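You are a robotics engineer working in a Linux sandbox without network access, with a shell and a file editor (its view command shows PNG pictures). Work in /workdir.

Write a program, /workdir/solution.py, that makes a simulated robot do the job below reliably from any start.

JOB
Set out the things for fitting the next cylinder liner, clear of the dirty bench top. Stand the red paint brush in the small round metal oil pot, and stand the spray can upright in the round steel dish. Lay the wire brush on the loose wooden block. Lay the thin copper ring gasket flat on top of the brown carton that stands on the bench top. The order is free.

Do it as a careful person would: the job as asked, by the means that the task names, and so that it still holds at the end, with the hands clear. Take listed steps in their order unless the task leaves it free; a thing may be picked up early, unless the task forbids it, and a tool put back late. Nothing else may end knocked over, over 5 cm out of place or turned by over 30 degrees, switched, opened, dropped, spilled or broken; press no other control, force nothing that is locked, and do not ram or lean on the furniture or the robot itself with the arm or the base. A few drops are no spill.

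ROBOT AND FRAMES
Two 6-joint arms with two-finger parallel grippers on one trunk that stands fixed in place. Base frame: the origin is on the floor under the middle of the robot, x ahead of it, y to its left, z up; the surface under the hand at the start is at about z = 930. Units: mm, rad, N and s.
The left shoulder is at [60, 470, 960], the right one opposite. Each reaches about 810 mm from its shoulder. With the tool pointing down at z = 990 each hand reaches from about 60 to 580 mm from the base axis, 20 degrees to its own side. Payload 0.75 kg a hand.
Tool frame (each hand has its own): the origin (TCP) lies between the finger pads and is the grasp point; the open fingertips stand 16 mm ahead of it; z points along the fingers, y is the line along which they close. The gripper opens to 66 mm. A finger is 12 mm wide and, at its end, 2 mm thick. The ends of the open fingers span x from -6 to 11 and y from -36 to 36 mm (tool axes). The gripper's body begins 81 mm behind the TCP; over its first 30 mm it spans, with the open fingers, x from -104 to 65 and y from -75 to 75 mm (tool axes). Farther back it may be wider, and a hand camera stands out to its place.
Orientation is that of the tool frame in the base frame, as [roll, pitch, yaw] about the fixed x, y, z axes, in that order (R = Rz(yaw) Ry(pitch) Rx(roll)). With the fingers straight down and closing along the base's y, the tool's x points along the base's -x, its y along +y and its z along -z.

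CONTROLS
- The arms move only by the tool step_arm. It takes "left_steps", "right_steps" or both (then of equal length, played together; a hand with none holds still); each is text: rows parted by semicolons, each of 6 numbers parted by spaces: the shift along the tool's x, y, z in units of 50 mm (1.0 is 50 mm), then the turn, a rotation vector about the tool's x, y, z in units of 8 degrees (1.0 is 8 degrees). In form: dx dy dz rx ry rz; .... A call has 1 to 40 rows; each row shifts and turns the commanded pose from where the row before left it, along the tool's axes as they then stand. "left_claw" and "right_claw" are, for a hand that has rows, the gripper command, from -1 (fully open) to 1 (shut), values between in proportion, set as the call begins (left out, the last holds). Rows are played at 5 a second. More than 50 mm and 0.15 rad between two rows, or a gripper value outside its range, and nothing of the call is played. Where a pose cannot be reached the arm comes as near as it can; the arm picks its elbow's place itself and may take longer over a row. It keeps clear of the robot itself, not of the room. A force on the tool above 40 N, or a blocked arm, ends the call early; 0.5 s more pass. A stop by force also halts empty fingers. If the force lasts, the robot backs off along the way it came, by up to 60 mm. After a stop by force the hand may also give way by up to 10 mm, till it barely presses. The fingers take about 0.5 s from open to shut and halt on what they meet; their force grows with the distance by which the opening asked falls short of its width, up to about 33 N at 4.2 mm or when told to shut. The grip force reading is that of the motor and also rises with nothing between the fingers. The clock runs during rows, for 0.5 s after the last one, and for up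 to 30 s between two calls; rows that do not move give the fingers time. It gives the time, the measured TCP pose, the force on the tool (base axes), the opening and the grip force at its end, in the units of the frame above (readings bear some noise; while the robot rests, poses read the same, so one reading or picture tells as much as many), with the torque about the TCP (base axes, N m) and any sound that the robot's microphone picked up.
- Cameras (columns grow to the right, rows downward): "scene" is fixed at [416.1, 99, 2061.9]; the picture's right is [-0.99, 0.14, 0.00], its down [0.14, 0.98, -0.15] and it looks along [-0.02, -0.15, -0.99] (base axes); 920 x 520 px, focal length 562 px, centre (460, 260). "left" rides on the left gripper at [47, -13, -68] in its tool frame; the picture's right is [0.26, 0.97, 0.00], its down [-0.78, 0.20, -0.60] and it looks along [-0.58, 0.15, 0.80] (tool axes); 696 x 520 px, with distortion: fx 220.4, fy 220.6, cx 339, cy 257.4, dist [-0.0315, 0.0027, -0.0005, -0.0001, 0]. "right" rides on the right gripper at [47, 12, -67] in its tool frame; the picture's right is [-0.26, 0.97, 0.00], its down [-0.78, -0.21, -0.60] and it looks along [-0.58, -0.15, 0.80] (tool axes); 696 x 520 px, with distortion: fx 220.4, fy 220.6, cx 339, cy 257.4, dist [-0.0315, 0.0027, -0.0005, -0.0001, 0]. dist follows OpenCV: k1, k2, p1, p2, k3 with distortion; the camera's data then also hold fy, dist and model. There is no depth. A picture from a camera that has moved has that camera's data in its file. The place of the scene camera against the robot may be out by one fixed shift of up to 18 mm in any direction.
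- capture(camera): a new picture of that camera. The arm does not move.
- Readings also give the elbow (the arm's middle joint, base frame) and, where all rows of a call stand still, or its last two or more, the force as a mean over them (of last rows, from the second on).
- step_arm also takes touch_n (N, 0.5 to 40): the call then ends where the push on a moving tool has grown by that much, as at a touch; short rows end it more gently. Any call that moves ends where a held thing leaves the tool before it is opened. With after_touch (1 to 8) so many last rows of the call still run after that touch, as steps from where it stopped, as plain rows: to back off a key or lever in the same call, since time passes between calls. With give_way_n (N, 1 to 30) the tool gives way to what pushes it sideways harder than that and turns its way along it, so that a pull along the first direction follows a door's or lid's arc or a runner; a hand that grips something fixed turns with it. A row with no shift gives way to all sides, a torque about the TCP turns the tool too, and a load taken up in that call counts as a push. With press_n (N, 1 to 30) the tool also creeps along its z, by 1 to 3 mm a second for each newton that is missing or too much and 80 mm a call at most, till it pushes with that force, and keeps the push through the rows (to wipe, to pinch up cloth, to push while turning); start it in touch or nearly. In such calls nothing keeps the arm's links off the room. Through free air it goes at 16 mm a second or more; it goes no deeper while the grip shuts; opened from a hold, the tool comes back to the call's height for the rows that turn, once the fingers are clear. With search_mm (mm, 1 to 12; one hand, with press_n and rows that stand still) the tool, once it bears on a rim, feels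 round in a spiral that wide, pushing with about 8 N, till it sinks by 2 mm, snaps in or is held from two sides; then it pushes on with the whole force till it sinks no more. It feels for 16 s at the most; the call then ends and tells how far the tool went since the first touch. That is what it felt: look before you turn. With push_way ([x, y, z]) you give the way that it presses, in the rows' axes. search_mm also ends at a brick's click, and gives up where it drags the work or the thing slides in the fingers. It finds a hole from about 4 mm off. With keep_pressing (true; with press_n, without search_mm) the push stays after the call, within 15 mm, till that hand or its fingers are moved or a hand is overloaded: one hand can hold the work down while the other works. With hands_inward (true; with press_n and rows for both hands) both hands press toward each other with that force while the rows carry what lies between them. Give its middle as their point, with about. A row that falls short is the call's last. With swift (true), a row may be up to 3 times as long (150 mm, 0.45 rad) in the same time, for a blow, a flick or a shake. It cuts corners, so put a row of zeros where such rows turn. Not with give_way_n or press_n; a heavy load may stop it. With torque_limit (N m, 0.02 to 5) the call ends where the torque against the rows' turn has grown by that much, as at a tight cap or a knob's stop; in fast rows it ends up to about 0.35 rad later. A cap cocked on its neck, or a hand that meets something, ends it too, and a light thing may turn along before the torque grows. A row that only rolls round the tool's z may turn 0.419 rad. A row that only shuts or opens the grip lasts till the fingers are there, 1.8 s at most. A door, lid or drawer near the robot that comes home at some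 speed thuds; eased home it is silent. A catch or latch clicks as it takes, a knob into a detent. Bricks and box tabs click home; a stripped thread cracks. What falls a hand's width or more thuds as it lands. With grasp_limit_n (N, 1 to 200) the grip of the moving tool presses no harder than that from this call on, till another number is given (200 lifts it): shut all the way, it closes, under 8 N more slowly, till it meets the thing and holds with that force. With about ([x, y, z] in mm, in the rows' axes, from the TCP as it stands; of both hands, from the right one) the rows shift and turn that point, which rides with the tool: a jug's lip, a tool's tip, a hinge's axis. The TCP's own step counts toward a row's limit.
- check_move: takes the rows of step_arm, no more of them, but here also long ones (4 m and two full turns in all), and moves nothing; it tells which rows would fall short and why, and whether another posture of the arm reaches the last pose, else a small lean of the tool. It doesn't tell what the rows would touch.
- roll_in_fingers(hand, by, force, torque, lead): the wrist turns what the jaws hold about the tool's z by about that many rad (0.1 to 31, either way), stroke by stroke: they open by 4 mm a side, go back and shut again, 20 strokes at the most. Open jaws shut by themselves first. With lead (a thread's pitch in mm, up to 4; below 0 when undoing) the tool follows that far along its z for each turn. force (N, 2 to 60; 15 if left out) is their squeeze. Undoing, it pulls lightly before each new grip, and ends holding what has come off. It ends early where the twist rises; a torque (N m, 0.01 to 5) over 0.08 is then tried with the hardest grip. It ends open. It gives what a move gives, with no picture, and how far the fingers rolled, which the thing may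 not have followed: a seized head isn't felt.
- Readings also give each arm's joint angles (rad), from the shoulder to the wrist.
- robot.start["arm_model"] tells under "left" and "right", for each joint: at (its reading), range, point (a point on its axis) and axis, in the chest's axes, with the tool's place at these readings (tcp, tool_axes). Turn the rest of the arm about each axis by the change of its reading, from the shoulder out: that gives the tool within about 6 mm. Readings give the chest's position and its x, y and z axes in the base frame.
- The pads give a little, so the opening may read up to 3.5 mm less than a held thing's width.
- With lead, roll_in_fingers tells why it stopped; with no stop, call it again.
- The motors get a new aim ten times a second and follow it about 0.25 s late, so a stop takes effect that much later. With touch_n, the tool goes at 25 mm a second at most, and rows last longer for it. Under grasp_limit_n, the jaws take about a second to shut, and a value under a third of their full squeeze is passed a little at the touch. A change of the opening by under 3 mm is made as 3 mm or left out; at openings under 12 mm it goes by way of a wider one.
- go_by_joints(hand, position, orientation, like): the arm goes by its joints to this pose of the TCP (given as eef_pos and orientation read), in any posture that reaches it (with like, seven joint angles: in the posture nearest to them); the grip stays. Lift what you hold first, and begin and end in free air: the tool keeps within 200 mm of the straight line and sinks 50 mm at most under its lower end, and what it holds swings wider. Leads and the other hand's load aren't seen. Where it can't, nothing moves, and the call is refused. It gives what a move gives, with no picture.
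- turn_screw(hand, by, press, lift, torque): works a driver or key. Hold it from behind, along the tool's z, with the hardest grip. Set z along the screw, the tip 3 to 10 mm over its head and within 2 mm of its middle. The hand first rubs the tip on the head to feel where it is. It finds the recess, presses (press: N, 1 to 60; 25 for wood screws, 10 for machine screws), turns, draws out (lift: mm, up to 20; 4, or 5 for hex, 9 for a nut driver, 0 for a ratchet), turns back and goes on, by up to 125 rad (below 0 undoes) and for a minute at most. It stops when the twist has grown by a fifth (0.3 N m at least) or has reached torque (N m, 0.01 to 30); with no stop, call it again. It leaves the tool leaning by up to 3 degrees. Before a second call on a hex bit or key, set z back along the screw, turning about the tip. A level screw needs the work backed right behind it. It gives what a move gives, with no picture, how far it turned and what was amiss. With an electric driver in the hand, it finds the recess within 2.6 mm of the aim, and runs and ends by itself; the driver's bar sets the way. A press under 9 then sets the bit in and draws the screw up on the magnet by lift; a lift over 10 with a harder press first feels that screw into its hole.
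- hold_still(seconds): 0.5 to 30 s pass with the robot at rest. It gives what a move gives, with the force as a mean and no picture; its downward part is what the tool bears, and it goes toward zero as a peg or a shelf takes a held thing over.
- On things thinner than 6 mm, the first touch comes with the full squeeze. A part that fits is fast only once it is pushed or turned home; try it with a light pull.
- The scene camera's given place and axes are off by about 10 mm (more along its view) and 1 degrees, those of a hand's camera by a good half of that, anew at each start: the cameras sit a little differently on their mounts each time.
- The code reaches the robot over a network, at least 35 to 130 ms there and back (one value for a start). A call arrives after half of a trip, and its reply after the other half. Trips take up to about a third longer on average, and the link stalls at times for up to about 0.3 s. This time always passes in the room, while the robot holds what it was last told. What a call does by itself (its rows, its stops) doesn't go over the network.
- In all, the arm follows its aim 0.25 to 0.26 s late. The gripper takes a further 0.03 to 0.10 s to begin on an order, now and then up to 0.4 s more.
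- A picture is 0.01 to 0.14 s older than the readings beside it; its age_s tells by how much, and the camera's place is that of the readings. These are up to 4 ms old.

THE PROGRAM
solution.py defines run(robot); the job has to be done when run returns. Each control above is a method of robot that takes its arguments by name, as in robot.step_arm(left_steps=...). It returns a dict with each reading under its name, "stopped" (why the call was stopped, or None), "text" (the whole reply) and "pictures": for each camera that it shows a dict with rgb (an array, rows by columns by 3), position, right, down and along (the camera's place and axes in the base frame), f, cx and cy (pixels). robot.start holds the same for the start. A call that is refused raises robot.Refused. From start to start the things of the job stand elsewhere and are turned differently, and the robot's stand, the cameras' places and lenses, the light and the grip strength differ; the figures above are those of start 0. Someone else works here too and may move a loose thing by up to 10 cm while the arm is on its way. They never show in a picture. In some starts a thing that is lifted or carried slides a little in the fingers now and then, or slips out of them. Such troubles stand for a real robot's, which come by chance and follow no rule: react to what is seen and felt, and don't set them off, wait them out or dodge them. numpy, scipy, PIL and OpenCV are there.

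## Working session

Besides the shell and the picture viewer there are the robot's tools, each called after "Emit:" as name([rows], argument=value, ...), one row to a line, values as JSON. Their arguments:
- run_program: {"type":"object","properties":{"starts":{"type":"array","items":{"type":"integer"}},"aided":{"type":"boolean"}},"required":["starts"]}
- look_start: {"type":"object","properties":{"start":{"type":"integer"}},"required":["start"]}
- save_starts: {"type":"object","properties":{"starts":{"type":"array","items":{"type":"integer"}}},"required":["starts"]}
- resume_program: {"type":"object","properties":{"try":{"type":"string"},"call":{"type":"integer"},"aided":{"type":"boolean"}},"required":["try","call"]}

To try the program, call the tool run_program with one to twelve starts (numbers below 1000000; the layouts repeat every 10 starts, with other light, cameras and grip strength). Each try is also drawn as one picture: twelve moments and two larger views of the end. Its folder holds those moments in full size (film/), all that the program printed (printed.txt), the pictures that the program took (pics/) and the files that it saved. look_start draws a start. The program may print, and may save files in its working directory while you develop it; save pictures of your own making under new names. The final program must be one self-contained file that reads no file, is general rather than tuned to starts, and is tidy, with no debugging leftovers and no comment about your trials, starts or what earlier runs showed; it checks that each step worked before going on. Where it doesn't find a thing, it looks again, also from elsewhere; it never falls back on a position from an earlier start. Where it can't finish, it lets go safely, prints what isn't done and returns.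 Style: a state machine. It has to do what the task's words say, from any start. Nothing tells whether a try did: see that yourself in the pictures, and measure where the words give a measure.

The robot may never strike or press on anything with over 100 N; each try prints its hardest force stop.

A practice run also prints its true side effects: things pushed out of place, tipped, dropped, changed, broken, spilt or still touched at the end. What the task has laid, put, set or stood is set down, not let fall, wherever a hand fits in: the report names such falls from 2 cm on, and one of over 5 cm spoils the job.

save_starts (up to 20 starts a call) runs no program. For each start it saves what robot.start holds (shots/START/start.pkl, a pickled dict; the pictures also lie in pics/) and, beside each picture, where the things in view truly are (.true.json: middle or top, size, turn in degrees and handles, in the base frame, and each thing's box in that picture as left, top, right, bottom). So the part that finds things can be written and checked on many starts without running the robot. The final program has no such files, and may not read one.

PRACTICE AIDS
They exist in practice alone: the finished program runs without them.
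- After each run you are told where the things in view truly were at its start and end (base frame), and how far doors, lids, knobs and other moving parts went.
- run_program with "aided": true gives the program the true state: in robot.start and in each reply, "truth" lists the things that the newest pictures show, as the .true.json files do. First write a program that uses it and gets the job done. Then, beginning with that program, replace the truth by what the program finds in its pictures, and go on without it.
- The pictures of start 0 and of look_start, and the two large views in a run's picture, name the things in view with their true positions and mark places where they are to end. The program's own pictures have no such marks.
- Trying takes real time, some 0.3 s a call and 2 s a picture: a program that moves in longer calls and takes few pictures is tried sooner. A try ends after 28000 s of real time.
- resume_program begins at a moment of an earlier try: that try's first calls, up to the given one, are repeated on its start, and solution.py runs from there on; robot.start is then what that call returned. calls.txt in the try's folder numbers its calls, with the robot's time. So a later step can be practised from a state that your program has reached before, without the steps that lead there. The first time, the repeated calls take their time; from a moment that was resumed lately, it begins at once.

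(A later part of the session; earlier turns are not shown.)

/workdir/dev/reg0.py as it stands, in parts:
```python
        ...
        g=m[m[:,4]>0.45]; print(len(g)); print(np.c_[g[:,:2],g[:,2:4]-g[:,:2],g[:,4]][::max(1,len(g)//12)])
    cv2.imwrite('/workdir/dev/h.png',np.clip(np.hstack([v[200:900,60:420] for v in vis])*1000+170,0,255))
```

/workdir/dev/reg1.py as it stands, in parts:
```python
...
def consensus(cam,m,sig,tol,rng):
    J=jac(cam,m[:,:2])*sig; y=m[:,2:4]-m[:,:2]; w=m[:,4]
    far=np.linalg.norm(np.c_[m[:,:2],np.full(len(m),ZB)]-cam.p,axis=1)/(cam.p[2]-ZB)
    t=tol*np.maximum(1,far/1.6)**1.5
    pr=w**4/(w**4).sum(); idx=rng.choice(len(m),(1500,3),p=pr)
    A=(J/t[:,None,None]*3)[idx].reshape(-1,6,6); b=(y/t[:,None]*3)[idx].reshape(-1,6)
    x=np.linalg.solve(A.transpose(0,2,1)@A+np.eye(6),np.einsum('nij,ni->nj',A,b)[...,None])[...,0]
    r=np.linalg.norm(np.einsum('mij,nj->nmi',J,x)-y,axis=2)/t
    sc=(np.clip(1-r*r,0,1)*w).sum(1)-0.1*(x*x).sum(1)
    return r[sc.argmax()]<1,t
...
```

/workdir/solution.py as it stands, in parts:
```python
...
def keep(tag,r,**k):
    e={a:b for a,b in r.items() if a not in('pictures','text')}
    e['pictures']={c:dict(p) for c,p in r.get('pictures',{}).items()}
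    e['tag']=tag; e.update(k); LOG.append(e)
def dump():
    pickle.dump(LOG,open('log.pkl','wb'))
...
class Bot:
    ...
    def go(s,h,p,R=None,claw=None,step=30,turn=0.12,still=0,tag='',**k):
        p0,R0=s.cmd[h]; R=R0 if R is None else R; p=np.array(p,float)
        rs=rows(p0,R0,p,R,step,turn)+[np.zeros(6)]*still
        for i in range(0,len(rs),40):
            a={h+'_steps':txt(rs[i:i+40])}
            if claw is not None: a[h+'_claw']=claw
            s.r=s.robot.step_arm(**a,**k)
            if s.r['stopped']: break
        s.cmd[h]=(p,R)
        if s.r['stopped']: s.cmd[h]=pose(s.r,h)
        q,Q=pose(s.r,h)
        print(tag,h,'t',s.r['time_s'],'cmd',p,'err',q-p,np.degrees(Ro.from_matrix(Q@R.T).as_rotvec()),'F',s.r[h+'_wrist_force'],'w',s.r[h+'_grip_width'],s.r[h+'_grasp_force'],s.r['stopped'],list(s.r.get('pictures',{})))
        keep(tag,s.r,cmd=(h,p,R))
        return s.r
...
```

View /workdir/runs/003_start8/film.png

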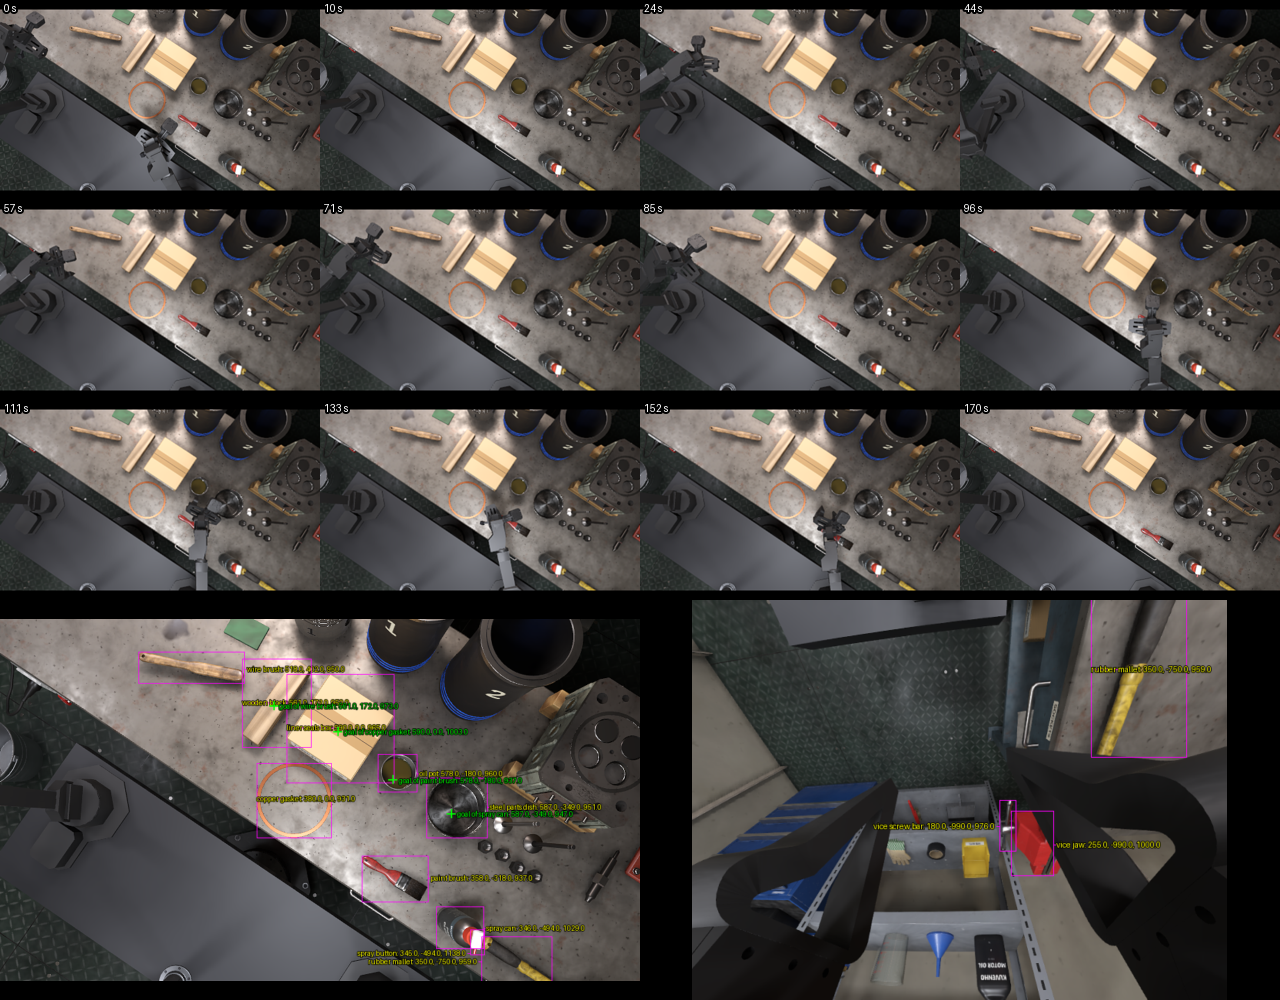

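```bash
mkdir -p /workdir/src; cd /workdir/src; cat > 10_geometry.py <<'E'
import copy
import enum
import itertools
from dataclasses import dataclass, field, replace

import cv2
import numpy as np
from scipy.optimize import least_squares
from scipy.spatial.transform import Rotation

BENCH = 930.0
UP = np.array([0.0, 0.0, 1.0])


# --------------------------------------------------------------------------
# Geometry: poses are 4 x 4 matrices, lengths mm, angles rad
# --------------------------------------------------------------------------

def shift(x=0.0, y=0.0, z=0.0):
    pose = np.eye(4)
    pose[:3, 3] = x, y, z
    return pose


def turn_y(angle):
    c, s = np.cos(angle), np.sin(angle)
    return np.array([[c, 0, s, 0], [0, 1, 0, 0], [-s, 0, c, 0], [0, 0, 0, 1]])


def turn_z(angle):
    c, s = np.cos(angle), np.sin(angle)
    return np.array([[c, -s, 0, 0], [s, c, 0, 0], [0, 0, 1, 0], [0, 0, 0, 1]])


def from_vector(vector):
    """The pose of a shift and a rotation vector (six numbers)."""
    pose = shift(*vector[:3])
    pose[:3, :3] = cv2.Rodrigues(np.asarray(vector[3:], float))[0]
    return pose


def to_vector(pose):
    return np.r_[pose[:3, 3], Rotation.from_matrix(pose[:3, :3]).as_rotvec()]


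def inverse(pose):
    result = np.eye(4)
    result[:3, :3] = pose[:3, :3].T
    result[:3, 3] = -pose[:3, :3].T @ pose[:3, 3]
    return result


def apply(pose, points):
    return np.asarray(points, float) @ pose[:3, :3].T + pose[:3, 3]


def between(start, end, part):
    """The pose that lies this part of the way along the straight line."""
    step = to_vector(inverse(start) @ end)
    return start @ from_vector(step * part)


def tool_pose(position, heading, tilt=0.0, roll=0.0):
    """Fingers down, leant by tilt toward the heading, then rolled about themselves."""
    return shift(*position) @ turn_z(heading) @ turn_y(np.pi - tilt) @ turn_z(roll)


def on_plane(points, height):
    points = np.asarray(points, float)
    return np.concatenate([points, np.full(points.shape[:-1] + (1,), height)], -1)


def wrap(angle, period=2 * np.pi):
    return (angle + period / 2) % period - period / 2


class View:
    """A picture and the camera that took it."""

    def __init__(self, picture):
        self.rgb = np.asarray(picture["rgb"], np.uint8)
        left, _, right = np.linalg.svd(np.c_[picture["right"], picture["down"], picture["along"]])
        self.pose = shift(*picture["position"])
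        self.pose[:3, :3] = left @ right
        self.focal = np.array([picture["f"], picture.get("fy", picture["f"])], float)
        self.centre = np.array([picture["cx"], picture["cy"]], float)
        self.distortion = np.array(picture.get("dist", np.zeros(5)), float)

    @property
    def position(self):
        return self.pose[:3, 3]

    def at(self, pose):
        view = copy.copy(self)
        view.pose = pose
        return view

    def project(self, points):
        """Pixels of points; those behind the camera or far aside land outside the picture."""
        local = (np.asarray(points, float) - self.position) @ self.pose[:3, :3]
        depth = np.maximum(local[..., 2], 1e-3)
        x, y = local[..., 0] / depth, local[..., 1] / depth
        k1, k2, p1, p2, k3 = self.distortion
        square = np.minimum(x * x + y * y, 8.0)
        radial = 1 + square * (k1 + square * (k2 + square * k3))
        u = x * radial + 2 * p1 * np.clip(x * y, -8, 8) + p2 * (square + 2 * np.minimum(x * x, 8))
        v = y * radial + 2 * p2 * np.clip(x * y, -8, 8) + p1 * (square + 2 * np.minimum(y * y, 8))
        return np.clip(np.stack([u, v], -1), -20, 20) * self.focal + self.centre

    def holds(self, pixels, margin=2):
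        rows, columns = self.rgb.shape[:2]
        return ((pixels[..., 0] >= margin) & (pixels[..., 0] <= columns - 1 - margin)
                & (pixels[..., 1] >= margin) & (pixels[..., 1] <= rows - 1 - margin))

    def rays(self, pixels):
        flat = (np.asarray(pixels, float) - self.centre) / self.focal
        if self.distortion.any():
            flat = cv2.undistortPointsIter(flat.reshape(-1, 1, 2), np.eye(3), self.distortion,
                                           None, None, (3, 30, 1e-8)).reshape(flat.shape)
        return on_plane(flat, 1.0) @ self.pose[:3, :3].T

    def hit(self, pixels, height):
        """Where the rays of these pixels meet a level plane."""
        rays = self.rays(pixels)
        return self.position + rays * ((height - self.position[2]) / rays[..., 2:])


class Grid:
    """A level raster over a part of the bench; rows run along y, columns along x."""

    def __init__(self, low, high, cell):
        self.low, self.cell = np.array(low, float), cell
        self.points = np.stack(np.meshgrid(np.arange(low[0], high[0], cell),
                                           np.arange(low[1], high[1], cell)), -1)

    def place(self, column, row):
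        return self.low + self.cell * np.stack([column, row], -1)

    def pixels(self, view, height):
        return view.project(on_plane(self.points, height)).astype(np.float32)


def sample(image, pixels, interpolation=cv2.INTER_LINEAR):
    """The image's values at a two-dimensional array of pixels."""
    pixels = pixels.astype(np.float32)
    return cv2.remap(image, pixels[..., 0], pixels[..., 1], interpolation,
                     borderMode=cv2.BORDER_REPLICATE)
E
cat > 20_arm.py <<'E'


# --------------------------------------------------------------------------
# The arms
# --------------------------------------------------------------------------

class Setback(Exception):
    """A step did not work out; the state machine decides what comes next."""


class Arm:
    """One arm's kinematics and moves. Joints and poses are the true ones, not the read ones."""

    JOINTS = [0, 1, 3, 4, 5, 6]
    MARGIN = np.array([0.15, 0.10, 0.42, 0.15, 0.07, 0.15])
    STICTION = np.radians([0.15, 0.6, 0.55, 0.3, 0.45, 0.3])
    OPEN = 66.0

    def __init__(self, robot, side):
        self.robot, self.side = robot, side
        model = robot.start["arm_model"][side]
        points = np.array(model["point"])
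        self.outward = np.sign(points[1, 1])
        mirror = np.sign(model["axis"][0][2])
        self.signs = np.array([mirror, 1, 1, mirror, 1, mirror])
        self.shoulder = points[1] + np.round(robot.start["chest position"])
        upper = points[3] - points[1]
        self.upper = np.linalg.norm(upper)
        self.fore = np.linalg.norm(points[5] - points[3])
        self.hand = np.linalg.norm(model["tcp"] - points[5])
        ahead = turn_z(mirror * model["at"][0])[:3, 0]
        self.crank = np.arctan2(upper @ ahead, upper[2]) - model["at"][1]
        limits = np.array(model["range"])[self.JOINTS]
        self.lowest, self.highest = limits[:, 0] + self.MARGIN, limits[:, 1] - self.MARGIN
        self.offsets = np.zeros(6)
        self.reading = robot.start
        self.aim = self.read_pose()
        self.lens = inverse(self.aim) @ View(robot.start["pictures"][side]).pose
        self.mount = np.zeros(6)

    def links(self, joints):
        """The frames of the elbow, the wrist and the tool."""
        upper = shift(*self.shoulder) @ turn_z(joints[0]) @ turn_y(joints[1] + self.crank)
        elbow = upper @ shift(z=self.upper) @ turn_y(joints[2] - self.crank)
        wrist = elbow @ shift(z=self.fore) @ turn_z(joints[3]) @ turn_y(joints[4])
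        return elbow, wrist, wrist @ turn_z(joints[5]) @ shift(z=self.hand)

    def forward(self, joints):
        return self.links(joints)[2]

    def solve(self, pose, near=np.array([0, 0, 0, 0, 1.5, 0])):
        """The elbow-up joints of a pose that are nearest to the given ones, limits aside."""
        wrist = pose[:3, 3] - self.hand * pose[:3, 2] - self.shoulder
        cosine = (wrist @ wrist - self.upper ** 2 - self.fore ** 2) / (2 * self.upper * self.fore)
        bend = np.arccos(np.clip(cosine, -1, 1))
        lean = (np.arctan2(np.hypot(wrist[0], wrist[1]), wrist[2])
                - np.arctan2(self.fore * np.sin(bend), self.upper + self.fore * np.cos(bend)))
        swing = np.arctan2(wrist[1], wrist[0])
        rest = (turn_z(swing) @ turn_y(lean + bend)).T @ pose
        options = [np.array([swing, lean - self.crank, bend + self.crank,
                             np.arctan2(s * rest[1, 2], s * rest[0, 2]),
                             s * np.arccos(np.clip(rest[2, 2], -1, 1)),
                             np.arctan2(s * rest[2, 1], -s * rest[2, 0])]) for s in (1, -1)]
        return min(options, key=lambda joints: np.abs(joints - near)[3:5].sum())

    def slack(self, joints):
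        """How far the joints are from their limits and from the wrist's dead point."""
        read = joints - self.offsets
        return min((read - self.lowest).min(), (self.highest - read).min(), abs(read[4]) - 0.15)

    def read(self, name):
        return self.reading[f"{self.side}_{name}"]

    def read_pose(self):
        pose = shift(*self.read("eef_pos"))
        pose[:3, :3] = Rotation.from_euler("xyz", self.read("orientation")).as_matrix()
        return pose

    def read_joints(self):
        coarse = np.array(self.read("joint angles"))[self.JOINTS] * self.signs
        fine = self.solve(self.read_pose(), coarse)
        return fine if np.abs(fine - coarse).max() < 0.01 else coarse

    @property
    def joints(self):
        return self.read_joints() + self.offsets

    @property
    def pose(self):
        return self.forward(self.joints)

    @property
    def opening(self):
        return self.read("grip_width")

    def camera_pose(self, read_joints, offsets, mount):
        return self.forward(read_joints + offsets) @ from_vector(mount) @ self.lens

    def trouble(self):
        """Why the last call ended early, if it did."""
        short = [key for key in self.reading if key.startswith(f"{self.side} hand out of reach")]
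        return self.reading.get("stopped") or (short[0] if short else None)

    def play(self, path, opening=None, **options):
        """Play one row for each set of joints; returns why it ended early, or None."""
        if opening is not None:
            options[f"{self.side}_claw"] = float(1 - 2 * np.clip(opening / self.OPEN, 0, 1))
        aims = []
        for joints in path:
            start, end = (aims[-1] if aims else self.aim), self.forward(joints - self.offsets)
            step = to_vector(inverse(start) @ end)
            parts = int(max(np.linalg.norm(step[:3]) / 45, np.linalg.norm(step[3:]) / 0.14)) + 1
            aims += [between(start, end, (part + 1) / parts) for part in range(parts)]
        for first in range(0, len(aims), 40):
            batch = aims[first:first + 40]
            steps = [to_vector(inverse(a) @ b) for a, b in zip([self.aim] + batch, batch)]
            rows = [np.r_[step[:3] / 50, np.degrees(step[3:]) / 8] for step in steps]
            options[f"{self.side}_steps"] = "; ".join(" ".join(f"{v:.5f}" for v in row) for row in rows)
            self.reading = self.robot.step_arm(**options)
            if self.trouble():
                self.aim = self.read_pose()
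                return self.trouble()
            self.aim = batch[-1]
        return None

    def aimed_joints(self):
        return self.solve(self.aim, self.read_joints()) + self.offsets

    def swing_path(self, start, end, pace):
        """Joints along the straight line in joint space, about pace mm apart."""
        poses = [self.forward(start + (end - start) * part) for part in np.linspace(0, 1, 9)]
        steps = np.array([to_vector(inverse(a) @ b) for a, b in zip(poses, poses[1:])])
        length = 8 * max(np.linalg.norm(steps[:, :3], axis=1).max(),
                         250 * np.linalg.norm(steps[:, 3:], axis=1).max(), 30 * np.abs(end - start).max())
        return [start + (end - start) * part for part in eased(length / pace)]

    def line_path(self, start, pose, pace):
        """Joints along the tool's straight line to a pose, about pace mm apart."""
        origin = self.forward(start)
        step = to_vector(inverse(origin) @ pose)
        length = max(np.linalg.norm(step[:3]), 250 * np.linalg.norm(step[3:]))
        path = [start]
        for part in eased(length / pace):
            path.append(self.solve(between(origin, pose, part), path[-1]))
        return path[1:]
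E
cat >> 10_geometry.py <<'E'


def eased(steps):
    """Parts of a way, up to 1, that start and end slowly."""
    count = int(np.ceil(steps))
    if count < 3:
        return np.arange(1, max(count, 1) + 1) / max(count, 1)
    speeds = np.r_[0.3, 0.7, np.ones(count - 1), 0.7, 0.3]
    return np.cumsum(speeds) / speeds.sum()
E
cat > 30_calibration.py <<'E'


# --------------------------------------------------------------------------
# Calibration: the specks of the bench top tie the hand cameras to the scene camera
# --------------------------------------------------------------------------

class Calibration:
    """Estimates the scene camera's pose and each arm's joint offsets and camera mount."""

    SCENE_SPREAD = np.array([12, 12, 15, 0.02, 0.02, 0.02])
    ARM_SPREAD = np.array([0.02, 0.015, 0.015, 0.03, 0.03, 0.04, 6, 6, 6, 0.008, 0.008, 0.008])
    WIDE, NARROW = np.array([25, 25, 15, 0.06, 0.06, 0.06]), np.array([5, 5, 5, 0.015, 0.015, 0.015])

    def __init__(self, arms):
        self.arms = arms
        self.spread = np.r_[self.SCENE_SPREAD, np.tile(self.ARM_SPREAD, len(arms))]
        self.values = np.zeros(len(self.spread))
        self.sightings = []
        self.grid = Grid((120, -800), (960, 800), 1.5)
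        self.given = self.chart_view = self.chart = None

    def scene_pose(self, values=None):
        values = self.values if values is None else values
        return self.given @ from_vector(values[:6])

    def draw_chart(self, view):
        """Take a scene picture as the chart of the bench's specks."""
        if self.given is None:
            self.given = view.pose
        self.chart_view = view.at(self.scene_pose())
        self.chart = self.specks(self.chart_view, 0.6)[0]

    def specks(self, view, blur):
        """The bench's fine dark marks as seen from above, and where they can be made out."""
        pixels = self.grid.pixels(view, BENCH)
        grey = np.log(view.rgb.astype(np.float32).mean(2) + 8)
        down, across = np.gradient(pixels, axis=0), np.gradient(pixels, axis=1)
        area = np.abs(down[..., 0] * across[..., 1] - down[..., 1] * across[..., 0])
        detail = area / (np.sqrt((down ** 2).sum(-1) + (across ** 2).sum(-1)) + 1e-6)
        near = np.clip((np.sqrt(area) - 1.5) / 2, 0, 1)
        flat = ((1 - near) * sample(grey, pixels, cv2.INTER_CUBIC)
                + near * sample(cv2.GaussianBlur(grey, (0, 0), 1.5), pixels))
        flat = cv2.GaussianBlur(flat, (0, 0), blur)
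        ground = cv2.medianBlur(np.clip((flat - 2) * 70, 0, 255).astype(np.uint8), 9) / np.float32(70) + 2
        slope = np.hypot(cv2.Sobel(ground, -1, 1, 0), cv2.Sobel(ground, -1, 0, 1)) / 8
        unfit = (slope > 0.05) | (ground < np.log(34)) | ~view.holds(pixels, 3) | (detail < 0.2)
        fit = cv2.dilate(unfit.astype(np.uint8), np.ones((7, 7), np.uint8)) == 0
        marks = np.clip(flat - cv2.GaussianBlur(ground, (0, 0), 0.7), -0.15, 0.05)
        return (marks * fit).astype(np.float32), fit

    def match(self, view, half, reach, stride):
        """For patches of a hand picture: their place on the bench, that on the chart, and a score."""
        marks, fit = self.specks(view, 1.0)
        size, border = 2 * half + 1, reach + half
        chart = cv2.copyMakeBorder(self.chart, border, border, border, border, cv2.BORDER_CONSTANT)
        energy = cv2.boxFilter(chart * chart, -1, (size, size), normalize=False) + 5e-5 * size * size
        cover = cv2.boxFilter(fit.astype(np.float32), -1, (size, size))
        span = np.arange(-half, half + 1)
        found = []
        for row, column in itertools.product(range(half, marks.shape[0] - half, stride),
                                             range(half, marks.shape[1] - half, stride)):
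            if cover[row, column] < 0.6:
                continue
            patch = marks[row - half:row + half + 1, column - half:column + half + 1]
            patch = patch - patch.mean()
            weight = patch * patch + 1e-12
            window = np.s_[row:row + 2 * border + 1, column:column + 2 * border + 1]
            score = cv2.matchTemplate(chart[window], patch, cv2.TM_CCORR)
            score /= np.sqrt(energy[window][half:-half, half:-half] * weight.sum())
            _, best, _, (x, y) = cv2.minMaxLoc(score)
            if best > 0.33 and 0 < x < 2 * reach and 0 < y < 2 * reach:
                here = self.grid.place(column + weight.sum(0) @ span / weight.sum(),
                                       row + weight.sum(1) @ span / weight.sum())
                move = np.array([x + vertex(*score[y, x - 1:x + 2]), y + vertex(*score[y - 1:y + 2, x])])
                found.append(np.r_[here, here + (move - reach) * self.grid.cell, best])
        return np.array(found).reshape(-1, 5)

    @staticmethod
    def agreeing(view, found, spread, tolerance):
        """The matches that one small move of the camera explains."""
        rays = on_plane(found[:, :2], BENCH) - view.position
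        moves = np.concatenate([np.tile(np.eye(3), (len(rays), 1, 1)),
                                np.stack([np.cross(axis, rays) for axis in np.eye(3)], -1)], -1)
        moves = (moves[:, :2] - rays[:, :2, None] / rays[:, 2:, None] * moves[:, 2:]) * spread
        slant = np.linalg.norm(rays, axis=1) / -rays[:, 2]
        allowed = tolerance * np.maximum(1, slant / 1.6) ** 1.5
        moves, gaps = moves / allowed[:, None, None], (found[:, 2:4] - found[:, :2]) / allowed[:, None]
        odds = found[:, 4] ** 4
        picks = np.random.default_rng(0).choice(len(found), (1500, 3), p=odds / odds.sum())
        a, b = 3 * moves[picks].reshape(-1, 6, 6), 3 * gaps[picks].reshape(-1, 6, 1)
        trials = np.linalg.solve(a.transpose(0, 2, 1) @ a + np.eye(6), a.transpose(0, 2, 1) @ b)[..., 0]
        misses = ((np.einsum("mij,nj->nmi", moves, trials) - gaps) ** 2).sum(-1)
        support = np.clip(1 - misses, 0, 1) @ found[:, 4] - 0.1 * (trials ** 2).sum(1)
        return found[misses[support.argmax()] < 1]

    def register(self, view, rough):
        """Pixels of a hand picture and the scene pixels of the same specks, or None."""
        spread = self.WIDE if rough else self.NARROW
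        passes = [(20, 60 if rough else 20, 12, 5.0), (16, 8, 10, 2.5), (12, 4, 10, 1.5)]
        start = view.pose
        for half, reach, stride, tolerance in passes:
            found = self.match(view, half, reach, stride)
            if len(found) >= 12:
                found = self.agreeing(view, found, spread, tolerance)
            if len(found) < 12:
                return None
            pixels, places = view.project(on_plane(found[:, :2], BENCH)), on_plane(found[:, 2:4], BENCH)
            noise = self.noise(view, places)

            def misfit(x):
                return np.r_[((view.at(start @ from_vector(x * spread)).project(places) - pixels) / noise).ravel(), x]

            guess = to_vector(inverse(start) @ view.pose) / spread
            view = view.at(start @ from_vector(least_squares(misfit, guess, loss="soft_l1").x * spread))
        if len(found) < 30 or np.median(found[:, 4]) < 0.5:
            return None
        chosen = np.linspace(0, len(found) - 1, 30).astype(int)
        return pixels[chosen], self.chart_view.project(places[chosen]), noise[chosen]

    @staticmethod
    def noise(view, places):
        """The expected error of a match in pixels."""
        return np.hypot(0.7, 0.7 * view.focal[0] / np.linalg.norm(places - view.position, axis=1))[:, None]

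    def count(self, arm):
        return sum(sighting[0] is arm for sighting in self.sightings)

    def add(self, arm, view):
        """Use a picture that the resting arm has just taken; tells whether it was of use."""
        pairs = self.register(view, self.count(arm) < 2)
        if pairs is None:
            return False
        self.sightings.append((arm, arm.read_joints(), view) + pairs)
        self.adjust()
        return True

    def adjust(self):
        def misfit(scaled):
            values = scaled * self.spread
            scene = self.chart_view.at(self.scene_pose(values))
            rows = [scaled]
            for arm, joints, view, pixels, scene_pixels, noise in self.sightings:
                own = values[6:].reshape(-1, 12)[self.arms.index(arm)]
                seen = view.at(arm.camera_pose(joints, own[:6], own[6:])).project(scene.hit(scene_pixels, BENCH))
                rows.append(((seen - pixels) / (2 * noise)).ravel())
            return np.concatenate(rows)

        def softened(squares):
            """Pixel misses count less as they grow; the priors stay quadratic."""
            root = np.sqrt(1 + squares)
            loss = np.stack([2 * (root - 1), 1 / root, -0.5 / root ** 3])
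            priors = len(self.spread)
            loss[:, :priors] = squares[:priors], np.ones(priors), np.zeros(priors)
            return loss

        self.values = least_squares(misfit, self.values / self.spread, loss=softened, ftol=1e-4).x * self.spread
        for arm, own in zip(self.arms, self.values[6:].reshape(-1, 12)):
            arm.offsets, arm.mount = own[:6], own[6:]
        self.draw_chart(self.chart_view)
E
cat >> 10_geometry.py <<'E'


def vertex(before, peak, after):
    """Where a parabola through three values peaks, from the middle one."""
    return float(np.clip((before - after) / (2 * (before - 2 * peak + after) - 1e-9), -1, 1))
E
cd ../dev; cat > harness.py <<'E'


# ---- development harness (not part of the final program)
import pickle as _pickle, sys as _sys, traceback as _tb, time as _time
np.set_printoptions(precision=2, suppress=True, linewidth=220)
class _Recorder:
    def __init__(s, robot):
        s._r = robot; s.Refused = robot.Refused; s.start = robot.start; s.log = [('start', {}, s._slim(robot.start))]; s.known = {}
        s._note(robot.start)
    def _slim(s, r):
        e = {k: v for k, v in r.items() if k not in ('pictures', 'text')}
        e['pictures'] = {c: dict(p) for c, p in r.get('pictures', {}).items()}
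        return e
    def _note(s, r):
        for t in r.get('truth', []) or []: s.known[t['name']] = t
    def __getattr__(s, name):
        def call(**k):
            try: r = getattr(s._r, name)(**k)
            except s.Refused as e:
                s.log.append((name, k, {'refused': str(e)})); raise
            s.log.append((name, k, s._slim(r))); s._note(r); return r
        return call
_OUT = []
def say(*a):
    _OUT.append(' '.join(str(x) for x in a))
def _wrap(main):
    def run(robot):
        rec = _Recorder(robot); t0 = _time.process_time()
        try: main(rec)
        except Exception:
            say(_tb.format_exc()); print(_tb.format_exc()[-1200:])
        finally:
            say('cpu', _time.process_time() - t0)
            _pickle.dump(rec.log, open('log.pkl', 'wb')); open('notes.txt', 'w').write('\n'.join(_OUT) + '\n')
    return run
E
cat > xcommon.py <<'E'


def d2r(*a): return np.radians(a[0]) if len(a)==1 else np.radians(a)
class X:
    def __init__(s, robot):
        s.robot=robot; s.L=Arm(robot,'left'); s.R=Arm(robot,'right'); s.cal=Calibration([s.L,s.R])
    def rep(s,a,tag,target=None):
        P=a.pose; e='' if target is None else 'err %s %s'%((P[:3,3]-target[:3,3]).round(1),np.degrees(to_vector(P@inverse(target))[3:]).round(1))
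        say(len(s.robot.log)-1,tag,a.side[0],'t',a.reading['time_s'],P[:3,3].round(1),e,'F',a.read('wrist_force'),'w',a.opening,a.read('grasp_force'),a.trouble() or '')
    def swing(s,a,T,pace=35,tag='swing',**k):
        q=a.solve(T) if T.shape==(4,4) else T
        if a.slack(q)<0: say('LIMIT',tag,np.degrees(q))
        a.play(a.swing_path(a.aimed_joints(),q,pace),**k); s.rep(a,tag,a.forward(q))
    def line(s,a,T,pace=20,tag='line',**k):
        p=a.line_path(a.aimed_joints(),T,pace)
        if min(a.slack(q) for q in p)<0: say('LIMIT',tag,np.degrees(p[-1]))
        a.play(p,**k); s.rep(a,tag,T)
    def settle(s,a,T,n=5,tol=1.2,tag='settle'):
        goal=a.solve(T,a.joints)
        for i in range(n):
            e=goal-a.joints
            if np.linalg.norm(a.pose[:3,3]-T[:3,3])<tol: break
            a.play([a.aimed_joints()+e])
        s.rep(a,tag+str(i),T)
    def grip(s,a,w,rows=1,**k):
        a.play([a.aimed_joints()]*rows,opening=w,**k); s.rep(a,'grip')
    def look(s,a):
        v=View(s.robot.capture(camera=a.side)['pictures'][a.side]); return v.at(a.camera_pose(a.read_joints(),a.offsets,a.mount))
    def scene(s):
        v=View(s.robot.capture(camera='scene')['pictures']['scene']); return v.at(s.cal.scene_pose()) if s.cal.given is not None else v
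    def truth(s,n): return s.robot.known[n]
    def park(s,a):
        s.line(a,shift(z=1222-a.pose[2,3])@a.forward(a.aimed_joints()),30)
        h=a.outward*1.15
        s.swing(a,tool_pose(np.r_[a.shoulder[:2]+240*np.array([np.cos(h),np.sin(h)]),1235],h,0.25),tag='park')
    def calibrate(s,a,poses):
        for p,dh,tilt,roll in poses:
            h=np.arctan2(p[1]-a.shoulder[1],p[0]-a.shoulder[0])
            s.swing(a,tool_pose(p,h+d2r(dh),d2r(tilt),d2r(roll)),tag='cal')
            a.play([a.aimed_joints()])
            t=_time.process_time(); ok=s.cal.add(a,s.look(a)); say('  cal',ok,np.degrees(a.offsets),a.mount[:3],np.degrees(a.mount[3:]),s.cal.values[:3],round(_time.process_time()-t,1))
    LEFT=[((400,470,1180),0,0,0),((420,400,1090),0,0,80),((430,330,1080),0,0,-80),((480,330,1080),35,45,0),((460,250,1090),-35,45,0),((380,200,1080),0,0,0)]
    RIGHT=[((380,-150,1215),0,0,0),((400,-100,1090),0,0,80),((400,-100,1080),0,0,-80),((480,-130,1080),35,45,0),((480,-130,1090),-35,45,0),((380,-60,1080),0,0,0)]
E
cat > mk.sh <<'E'
#!/bin/bash
# usage: mk.sh experiment.py  -> builds solution.py from src + harness + experiment
cd /workdir; cat src/*.py dev/harness.py dev/xcommon.py dev/$1 > solution.py; echo "run=_wrap(main)" >> solution.py; python3 -c "import solution"
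E
chmod +x mk.sh; cat > e3.py <<'E'
def main(robot):
    x=X(robot); a=x.L
    x.park(x.L); x.park(x.R); x.cal.draw_chart(x.scene())
    x.calibrate(a,X.LEFT)
    # friction data
    rng=np.random.default_rng(0)
    for i in range(8):
        T=tool_pose((rng.uniform(330,480),rng.uniform(100,400),rng.uniform(1060,1120)),-0.5,rng.uniform(0,0.5),rng.uniform(-.5,.5))
        x.line(a,T,20); say('   dq',np.degrees(a.aimed_joints()-a.joints))
        goal=a.solve(T)
        for k in range(5):
            a.play([a.aimed_joints()+goal-a.joints]); say('     e',np.degrees(goal-a.joints),'dq',np.degrees(a.aimed_joints()-a.joints),(a.pose[:3,3]-T[:3,3]).round(1))
    # ring pinch
    x.scene(); g=x.truth('copper gasket'); c=np.array(g['centre'][:2])
    d=a.shoulder[:2]-c; d/=np.linalg.norm(d); h=np.arctan2(-d[1],-d[0])
    p=c+91*d
    T=tool_pose((*p,BENCH+16),h+np.pi/2)
    x.line(a,shift(z=60)@T,opening=30); x.settle(a,shift(z=60)@T); x.look(a)
    x.line(a,shift(z=8)@T,10); x.settle(a,shift(z=8)@T); x.look(a)
    A=a.forward(a.aimed_joints())
    for k in range(1,9):
        x.line(a,shift(z=-2.5*k)@A,tag='down')
    x.look(a)
    x.grip(a,0,2); x.look(a)
    x.line(a,shift(z=30)@T,5); x.look(a); x.scene(); say(x.truth('copper gasket'))
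    x.line(a,shift(z=100)@T,10); x.look(a); x.scene(); say(x.truth('copper gasket'))
    x.line(a,shift(z=0)@T,10); x.scene(); say(x.truth('copper gasket'))
    x.grip(a,30,2)
    x.line(a,shift(z=100)@T,10)
E
./mk.sh e3.py
```

```text
(no output)
```

Emit:
run_program(starts=[0], aided=true)

```text
start 0: the program ran to its end; ended at 132 s after 105 calls; force stops 0; side effects: none; picture: runs/004_start0/film.png
truly, at the start (base frame, mm): paint brush middle [347.0, -174.0, 937.0], turned 8.0 degrees; oil pot middle [565.0, -173.0, 960.0], turned 83.0 degrees; spray can middle [415.0, -399.0, 1029.0], turned 47.0 degrees; steel parts dish middle [559.0, -346.0, 951.0], turned -3.0 degrees; wire brush middle [490.0, 290.0, 950.0], turned 0.0 degrees; wooden block middle [545.0, 171.0, 950.0], turned 161.0 degrees; copper gasket middle [380.0, 0.0, 931.0], turned -90.0 degrees; liner seals box middle [590.0, 0.0, 965.0], turned -90.0 degrees; spray button middle [416.0, -399.0, 1138.0], slid to -0.0 (shut 0.0, open 4.0); spanner drawer middle [422.0, -335.0, 800.0], slid to 0.0 (shut 0.0, open 340.0); head nut middle [550.0, -470.0, 940.0], turned -90.0 degrees
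truly, at the end (base frame, mm): paint brush middle [347.0, -174.0, 937.0], turned 8.0 degrees; oil pot middle [565.0, -173.0, 960.0], turned 83.0 degrees; spray can middle [415.0, -399.0, 1029.0], turned 47.0 degrees; steel parts dish middle [559.0, -346.0, 951.0], turned -3.0 degrees; wire brush middle [490.0, 290.0, 950.0], turned 0.0 degrees; wooden block middle [545.0, 171.0, 950.0], turned 161.0 degrees; copper gasket middle [378.0, -6.0, 931.0], turned -94.0 degrees; liner seals box middle [590.0, 0.0, 965.0], turned -90.0 degrees; rubber mallet middle [350.0, -750.0, 959.0], turned -90.0 degrees; vice jaw middle [255.0, -990.0, 1000.0], slid to 0.0 (shut 0.0, open 80.0); vice screw bar middle [180.0, -990.0, 976.0], turned to 0.0 degrees (shut 0.0, open 200.0); spray button middle [416.0, -399.0, 1138.0], slid to -0.0 (shut 0.0, open 4.0)
truly, parts that move: spray button slides from 0 (shut) to 4 (open) mm: -0 at the start, -0 to -0 on the way, -0 at the end; spanner drawer slides from 0 (shut) to 340 (open) mm: 0 at the start, 0 to 0 on the way, 0 at the end; lamp switch turns from -12 (shut) to 12 (open) degrees: 12 at the start, 12 to 12 on the way, 12 at the end; vice jaw slides from 0 (shut) to 80 (open) mm: 0 at the start, 0 to 0 on the way, 0 at the end; gauge plunger slides from 0 (shut) to 10 (open) mm: 2 at the start, 2 to 2 on the way, 2 at the end; vice screw bar turns from 0 (shut) to 200 (open) degrees: 0 at the start, 0 to 0 on the way, 0 at the end
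```

```bash
cd /workdir; cat > dev/mont.py <<'E'
import sys,pickle,cv2,numpy as np,glob
# mont.py rundir cam first last [scale] [cols]: montage of pictures
d,cams,a,b=sys.argv[1],sys.argv[2].split(','),int(sys.argv[3]),int(sys.argv[4])
sc=float(sys.argv[5]) if len(sys.argv)>5 else 1; cols=int(sys.argv[6]) if len(sys.argv)>6 else 2
ims=[]
for f in sorted(glob.glob(f'/workdir/runs/{d}*/pics/*.png')):
    n,c=f.split('/')[-1][:-4].split('_')[:2]
    if a<=int(n)<=b and c in cams:
        im=cv2.imread(f); im=cv2.resize(im,None,fx=sc,fy=sc,interpolation=cv2.INTER_AREA); cv2.putText(im,n,(5,20),0,0.7,(0,255,255),2); ims.append(im)
W=max(i.shape[1] for i in ims); ims=[cv2.copyMakeBorder(i,0,0,0,W-i.shape[1],0) for i in ims]
while len(ims)%cols: ims.append(ims[0]*0)
cv2.imwrite('/workdir/dev/h.png',np.vstack([np.hstack(ims[i:i+cols]) for i in range(0,len(ims),cols)]))
E
cut -c1-190 runs/004_start0/notes.txt | awk 'NR<=34 || NR>64'; python3 dev/mont.py 004 left 78 200 0.7 3
```

```text
1 line l t 1.0 [ 298.5  469.9 1220.2] err [-2.1 -0.1 -1.8] [-0.   0.1  0.1] F [-9.3, 0.6, -14.7] w 65.9 0.0 
2 park l t 4.0 [ 159.1  692.6 1232.2] err [ 1.1  3.5 -2.8] [-1.1 -0.2 -0.2] F [5.2, 7.5, 12.6] w 65.9 0.0 
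LIMIT line [ 49.73  17.2   32.84  -0.25 130.45  49.48]
3 line r t 5.0 [ 300.4 -187.2 1212.3] err [-1.7 -2.  -9.7] [ 0.4 -0.3 -0. ] F [-13.5, -14.8, -20.6] w 65.9 0.0 right hand out of reach, approached as far as the arm can
4 park r t 10.5 [ 159.9 -694.5 1228.6] err [ 1.9 -5.4 -6.4] [1.9 0.3 0.3] F [5.7, -8.8, 13.1] w 65.9 0.0 
6 cal l t 14.3 [ 397.8  471.4 1178.9] err [-2.2  1.4 -1.1] [0.1 0.  0.1] F [-13.9, 0.8, -14.2] w 65.9 0.0 
  cal True [ 0.15 -0.18 -0.14  2.52 -0.02 -2.36] [ 0.25 -2.04 -1.37] [-0.2  -0.01 -0.09] [ 0.67  8.15 -3.75] 1.3
9 cal l t 20.0 [ 419.   400.7 1093.9] err [-1.   0.7  3.9] [ 0.2 -0.3  0.4] F [3.2, 0.8, 7.6] w 65.9 0.0 
  cal True [-0.12 -0.08 -0.13  3.02 -0.11 -2.53] [-5.14  1.98 -1.96] [ 0.11  0.15 -0.1 ] [ 1.25 11.92 -2.01] 1.3
12 cal l t 27.3 [ 428.2  331.9 1079.3] err [-1.8  1.9 -0.7] [ 0.3  0.2 -0.1] F [-7.8, 4.1, -3.3] w 65.9 0.0 
  cal True [-0.46  0.07 -0.11  3.05 -0.24 -3.06] [-4.29  2.19 -2.4 ] [ 0.08  0.11 -0.12] [ 0.51 13.44 -0.09] 1.1
15 cal l t 32.2 [ 482.5  329.6 1070.3] err [ 2.5 -0.4 -9.7] [0.5 1.2 0.9] F [13.0, -6.9, 4.5] w 65.9 0.0 
  cal True [-0.4   0.12 -0.12  3.01 -0.28 -2.95] [-4.26  2.12 -2.76] [ 0.05  0.11 -0.12] [ 0.98 14.02 -1.12] 1.0
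18 cal l t 38.4 [ 457.2  250.9 1087. ] err [-2.8  0.9 -3. ] [0.6 0.3 0.1] F [-13.0, 2.4, -6.3] w 65.9 0.0 
  cal True [-0.63  0.24 -0.35  3.   -0.11 -3.06] [-4.15  1.97 -2.75] [ 0.02  0.09 -0.12] [-0.46 16.95 -4.67] 1.1
21 cal l t 43.1 [ 379.9  201.9 1077.9] err [-0.1  1.9 -2.1] [ 0.4  0.  -0.3] F [-12.8, 12.4, -10.3] w 65.9 0.1 
  cal True [-0.62  0.31 -0.41  3.01 -0.09 -3.05] [-4.2   1.97 -2.85] [ 0.02  0.09 -0.12] [-0.58 16.89 -4.49] 1.3
24 line l t 47.0 [ 423.9  181.  1060.1] err [-1.7  0.  -2.3] [0.5 0.2 0.2] F [-17.4, 13.5, -11.5] w 65.9 0.0 
   dq [ 0.25 -0.   -0.45 -0.28 -0.05  0.36]
     e [ 0.11 -0.23  0.4  -0.24 -0.46 -0.16] dq [ 0.35 -0.23 -0.05 -0.52 -0.5   0.2 ] [-0.1  0.   0.2]
     e [-0.16 -0.33  0.54 -0.06  0.04 -0.19] dq [ 0.19 -0.56  0.49 -0.58 -0.46  0.01] [ 2.7 -0.1  0.1]
     e [-0.14 -0.3  -0.27 -0.05  0.37 -0.02] dq [ 0.05 -0.86  0.22 -0.63 -0.09 -0.  ] [ 1.7  0.4 -3.9]
     e [-0.02 -0.27 -0.32 -0.09  0.17  0.22] dq [ 0.03 -1.14 -0.1  -0.73  0.07  0.22] [ 0.5  0.3 -3.9]
     e [-0.02 -0.22 -0.1   0.1  -0.33  0.05] dq [ 0.01 -1.36 -0.19 -0.62 -0.25  0.27] [-0.9  0.5 -2.3]
30 line l t 53.1 [ 470.3  279.7 1092.6] err [  3.4  -2.3 -11.1] [ 1.   1.4 -0. ] F [17.1, -9.2, 9.0] w 65.9 0.1 
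   dq [ 0.27 -1.77  0.54 -0.41 -0.49  0.2 ]
     e [ 0.06 -0.15 -0.03 -0.08  0.03  0.04] dq [ 0.33 -1.93  0.51 -0.49 -0.46  0.25] [ 0.3 -0.4 -1.3]
     e [ 0.01  0.03  0.02 -0.02 -0.04  0.02] dq [ 0.34 -1.89  0.53 -0.51 -0.5   0.26] [-0.1  0.   0.3]
     e [ 0.06  0.11 -0.01 -0.13 -0.02  0.08] dq [ 0.4  -1.78  0.52 -0.64 -0.51  0.34] [-0.3  0.1  0.8]
     e [-0.21  0.15 -0.1   0.32  0.04 -0.1 ] dq [ 0.19 -1.64  0.42 -0.32 -0.48  0.24] [-0.3  0.7  0.6]
     e [-0.22  0.15 -0.09  0.33  0.02 -0.11] dq [-0.03 -1.48  0.33  0.01 -0.46  0.13] [-0.3  0.8  0.7]
LIMIT line [-43.35  45.52  11.22   0.29 122.33  -1.38]
36 line l t 60.1 [ 431.7  121.9 1091.1] err [-20.6  21.1 -20.4] [ 0.8 -0.3 -0.2] F [-6.8, 5.9, -3.4] w 65.9 0.1 
   dq [ 0.19  1.33 -2.98 -0.95  1.3  -0.51]
     e [ 0.11 -0.09  0.24 -0.32  0.07  0.31] dq [ 0.02 -0.06 -0.37 -0.71 -0.37 -0.06] [ 1.1 -0.5  1. ]
     e [ 0.13 -0.12  0.28  0.17  0.25  0.26] dq [ 0.15 -0.17 -0.09 -0.54 -0.11  0.2 ] [ 0.7 -2.4  1.2]
     e [ 0.09 -0.13  0.25  0.33  0.13  0.28] dq [ 0.24 -0.3   0.17 -0.21  0.01  0.48] [ 0.2 -2.3  0.8]
     e [ 0.04 -0.16  0.18 -0.   -0.31 -0.23] dq [ 0.28 -0.46  0.35 -0.21 -0.3   0.26] [-0.3 -0.2 -0.5]
66 line l t 96.0 [ 380.5  243.4 1106.3] err [ 4.  -2.3 -7.1] [ 0.9  0.6 -0.3] F [12.9, -8.1, 5.7] w 65.9 0.0 
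   dq [ 0.04 -1.37  0.31 -0.25  0.05 -0.34]
     e [ 0.07  0.03 -0.1  -0.29 -0.07  0.07] dq [ 0.11 -1.34  0.21 -0.55 -0.02 -0.27] [-0.2  0.7 -0.5]
     e [ 0.09  0.26 -0.17  0.04 -0.13  0.23] dq [ 0.2  -1.07  0.04 -0.51 -0.16 -0.04] [-1.7  0.3  0.4]
     e [ 0.03  0.34 -0.21  0.22  0.    0.19] dq [ 0.23 -0.74 -0.16 -0.29 -0.15  0.15] [-1.7  0.2  0.8]
     e [-0.06  0.31 -0.16  0.2  -0.05  0.02] dq [ 0.17 -0.42 -0.32 -0.09 -0.2   0.17] [-1.3  0.7  0.9]
     e [-0.05  0.32 -0.18 -0.42 -0.02  0.08] dq [ 0.12 -0.11 -0.5  -0.51 -0.22  0.25] [-0.1  2.2  1. ]
73 line l t 103.8 [ 328.7   78.4 1001.7] err [-0.   3.2 -4.3] [ 1.1 -0.2 -0.3] F [-10.7, 16.9, -7.2] w 30.0 0.1 
76 settle3 l t 106.1 [ 329.    74.2 1005.6] err [ 0.2 -1.  -0.4] [-0.2 -0.   0.3] F [-7.2, 10.2, -5.9] w 30.0 0.0 
78 line l t 108.7 [329.8  77.1 952.5] err [ 1.   1.9 -1.5] [ 0.3 -0.3  0. ] F [-1.1, 3.8, 2.2] w 30.0 0.0 
83 settle4 l t 112.6 [329.4  74.2 954.7] err [ 0.6 -1.   0.7] [-0.1 -0.1 -0. ] F [-8.5, 10.9, -6.6] w 30.0 0.2 
85 down l t 113.4 [329.9  73.4 955.1] err [-1.5  1.6 -6.7] [ 1.   0.4 -0.2] F [0.2, -1.2, 2.6] w 30.0 0.0 
86 down l t 114.2 [330.7  72.8 954.7] err [-0.6  1.  -4.6] [ 0.8  0.1 -0.2] F [4.2, -6.6, 4.4] w 30.0 0.1 
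87 down l t 114.9 [331.5  71.9 954.5] err [ 0.2  0.1 -2.3] [ 0.6 -0.  -0.2] F [3.3, -4.9, 5.4] w 30.0 0.0 
88 down l t 115.7 [330.9  73.2 950.8] err [-0.4  1.3 -3.5] [ 0.7  0.  -0.1] F [4.0, -7.7, 5.1] w 30.0 0.1 
89 down l t 116.4 [331.3  72.7 950.3] err [-0.1  0.9 -1.5] [ 0.5 -0.1 -0.2] F [2.8, -5.4, 5.1] w 30.0 0.0 
90 down l t 117.2 [330.7  72.9 947.5] err [-0.7  1.1 -1.8] [ 0.6 -0.  -0.2] F [3.4, -3.8, 5.4] w 30.0 0.1 
91 down l t 118.0 [331.   72.7 947.4] err [-0.4  0.9  0.6] [ 0.5 -0.1 -0.2] F [3.2, -6.8, 12.1] w 30.5 1.5 
92 down l t 118.7 [331.1  72.6 947.4] err [-0.3  0.8  3.1] [ 0.4 -0.1 -0.2] F [5.2, -7.4, 15.9] w 30.8 2.9 
94 grip l t 120.0 [331.7  72.8 947. ]  F [4.6, -8.1, 14.4] w 7.8 33.1 
96 line l t 122.6 [328.6  79.4 962.4] err [ -0.2   4.2 -13.6] [ 1.4  0.4 -0.1] F [-6.6, 10.0, -8.0] w 7.8 32.5 
{'name': 'copper gasket', 'centre': [374.0, 1.0, 939.0], 'size': [192.0, 192.0, 2.0], 'yaw': -94.0, 'tilt': 5, 'foot_top_z': [927.0, 952.0]}
99 line l t 124.9 [ 329.6   77.5 1001.3] err [  0.8   2.3 -44.7] [1.6 0.5 0.1] F [6.8, -8.2, 5.8] w 0.0 25.7 stopped in row 6 (left hand): the held thing left the tool; the commanded pose is
{'name': 'copper gasket', 'centre': [378.0, -6.0, 931.0], 'size': [192.0, 192.0, 2.0], 'yaw': -94.0, 'tilt': 0, 'foot_top_z': [930.0, 932.0]}
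102 line l t 127.4 [330.1  74.6 951.1] err [ 1.4 -0.7  5.1] [-0.4 -0.4  0. ] F [5.0, -5.8, 5.6] w 0.0 26.0 
{'name': 'copper gasket', 'centre': [378.0, -6.0, 931.0], 'size': [192.0, 192.0, 2.0], 'yaw': -94.0, 'tilt': 0, 'foot_top_z': [930.0, 932.0]}
104 grip l t 128.6 [330.1  74.6 950.7]  F [1.3, -1.8, 5.0] w 30.0 0.1 
105 line l t 131.8 [ 328.5   75.6 1038.4] err [-0.3  0.4 -7.6] [0.7 0.5 0.1] F [-5.4, 8.4, -9.0] w 30.0 0.1 
cpu 7.930121369999999
```

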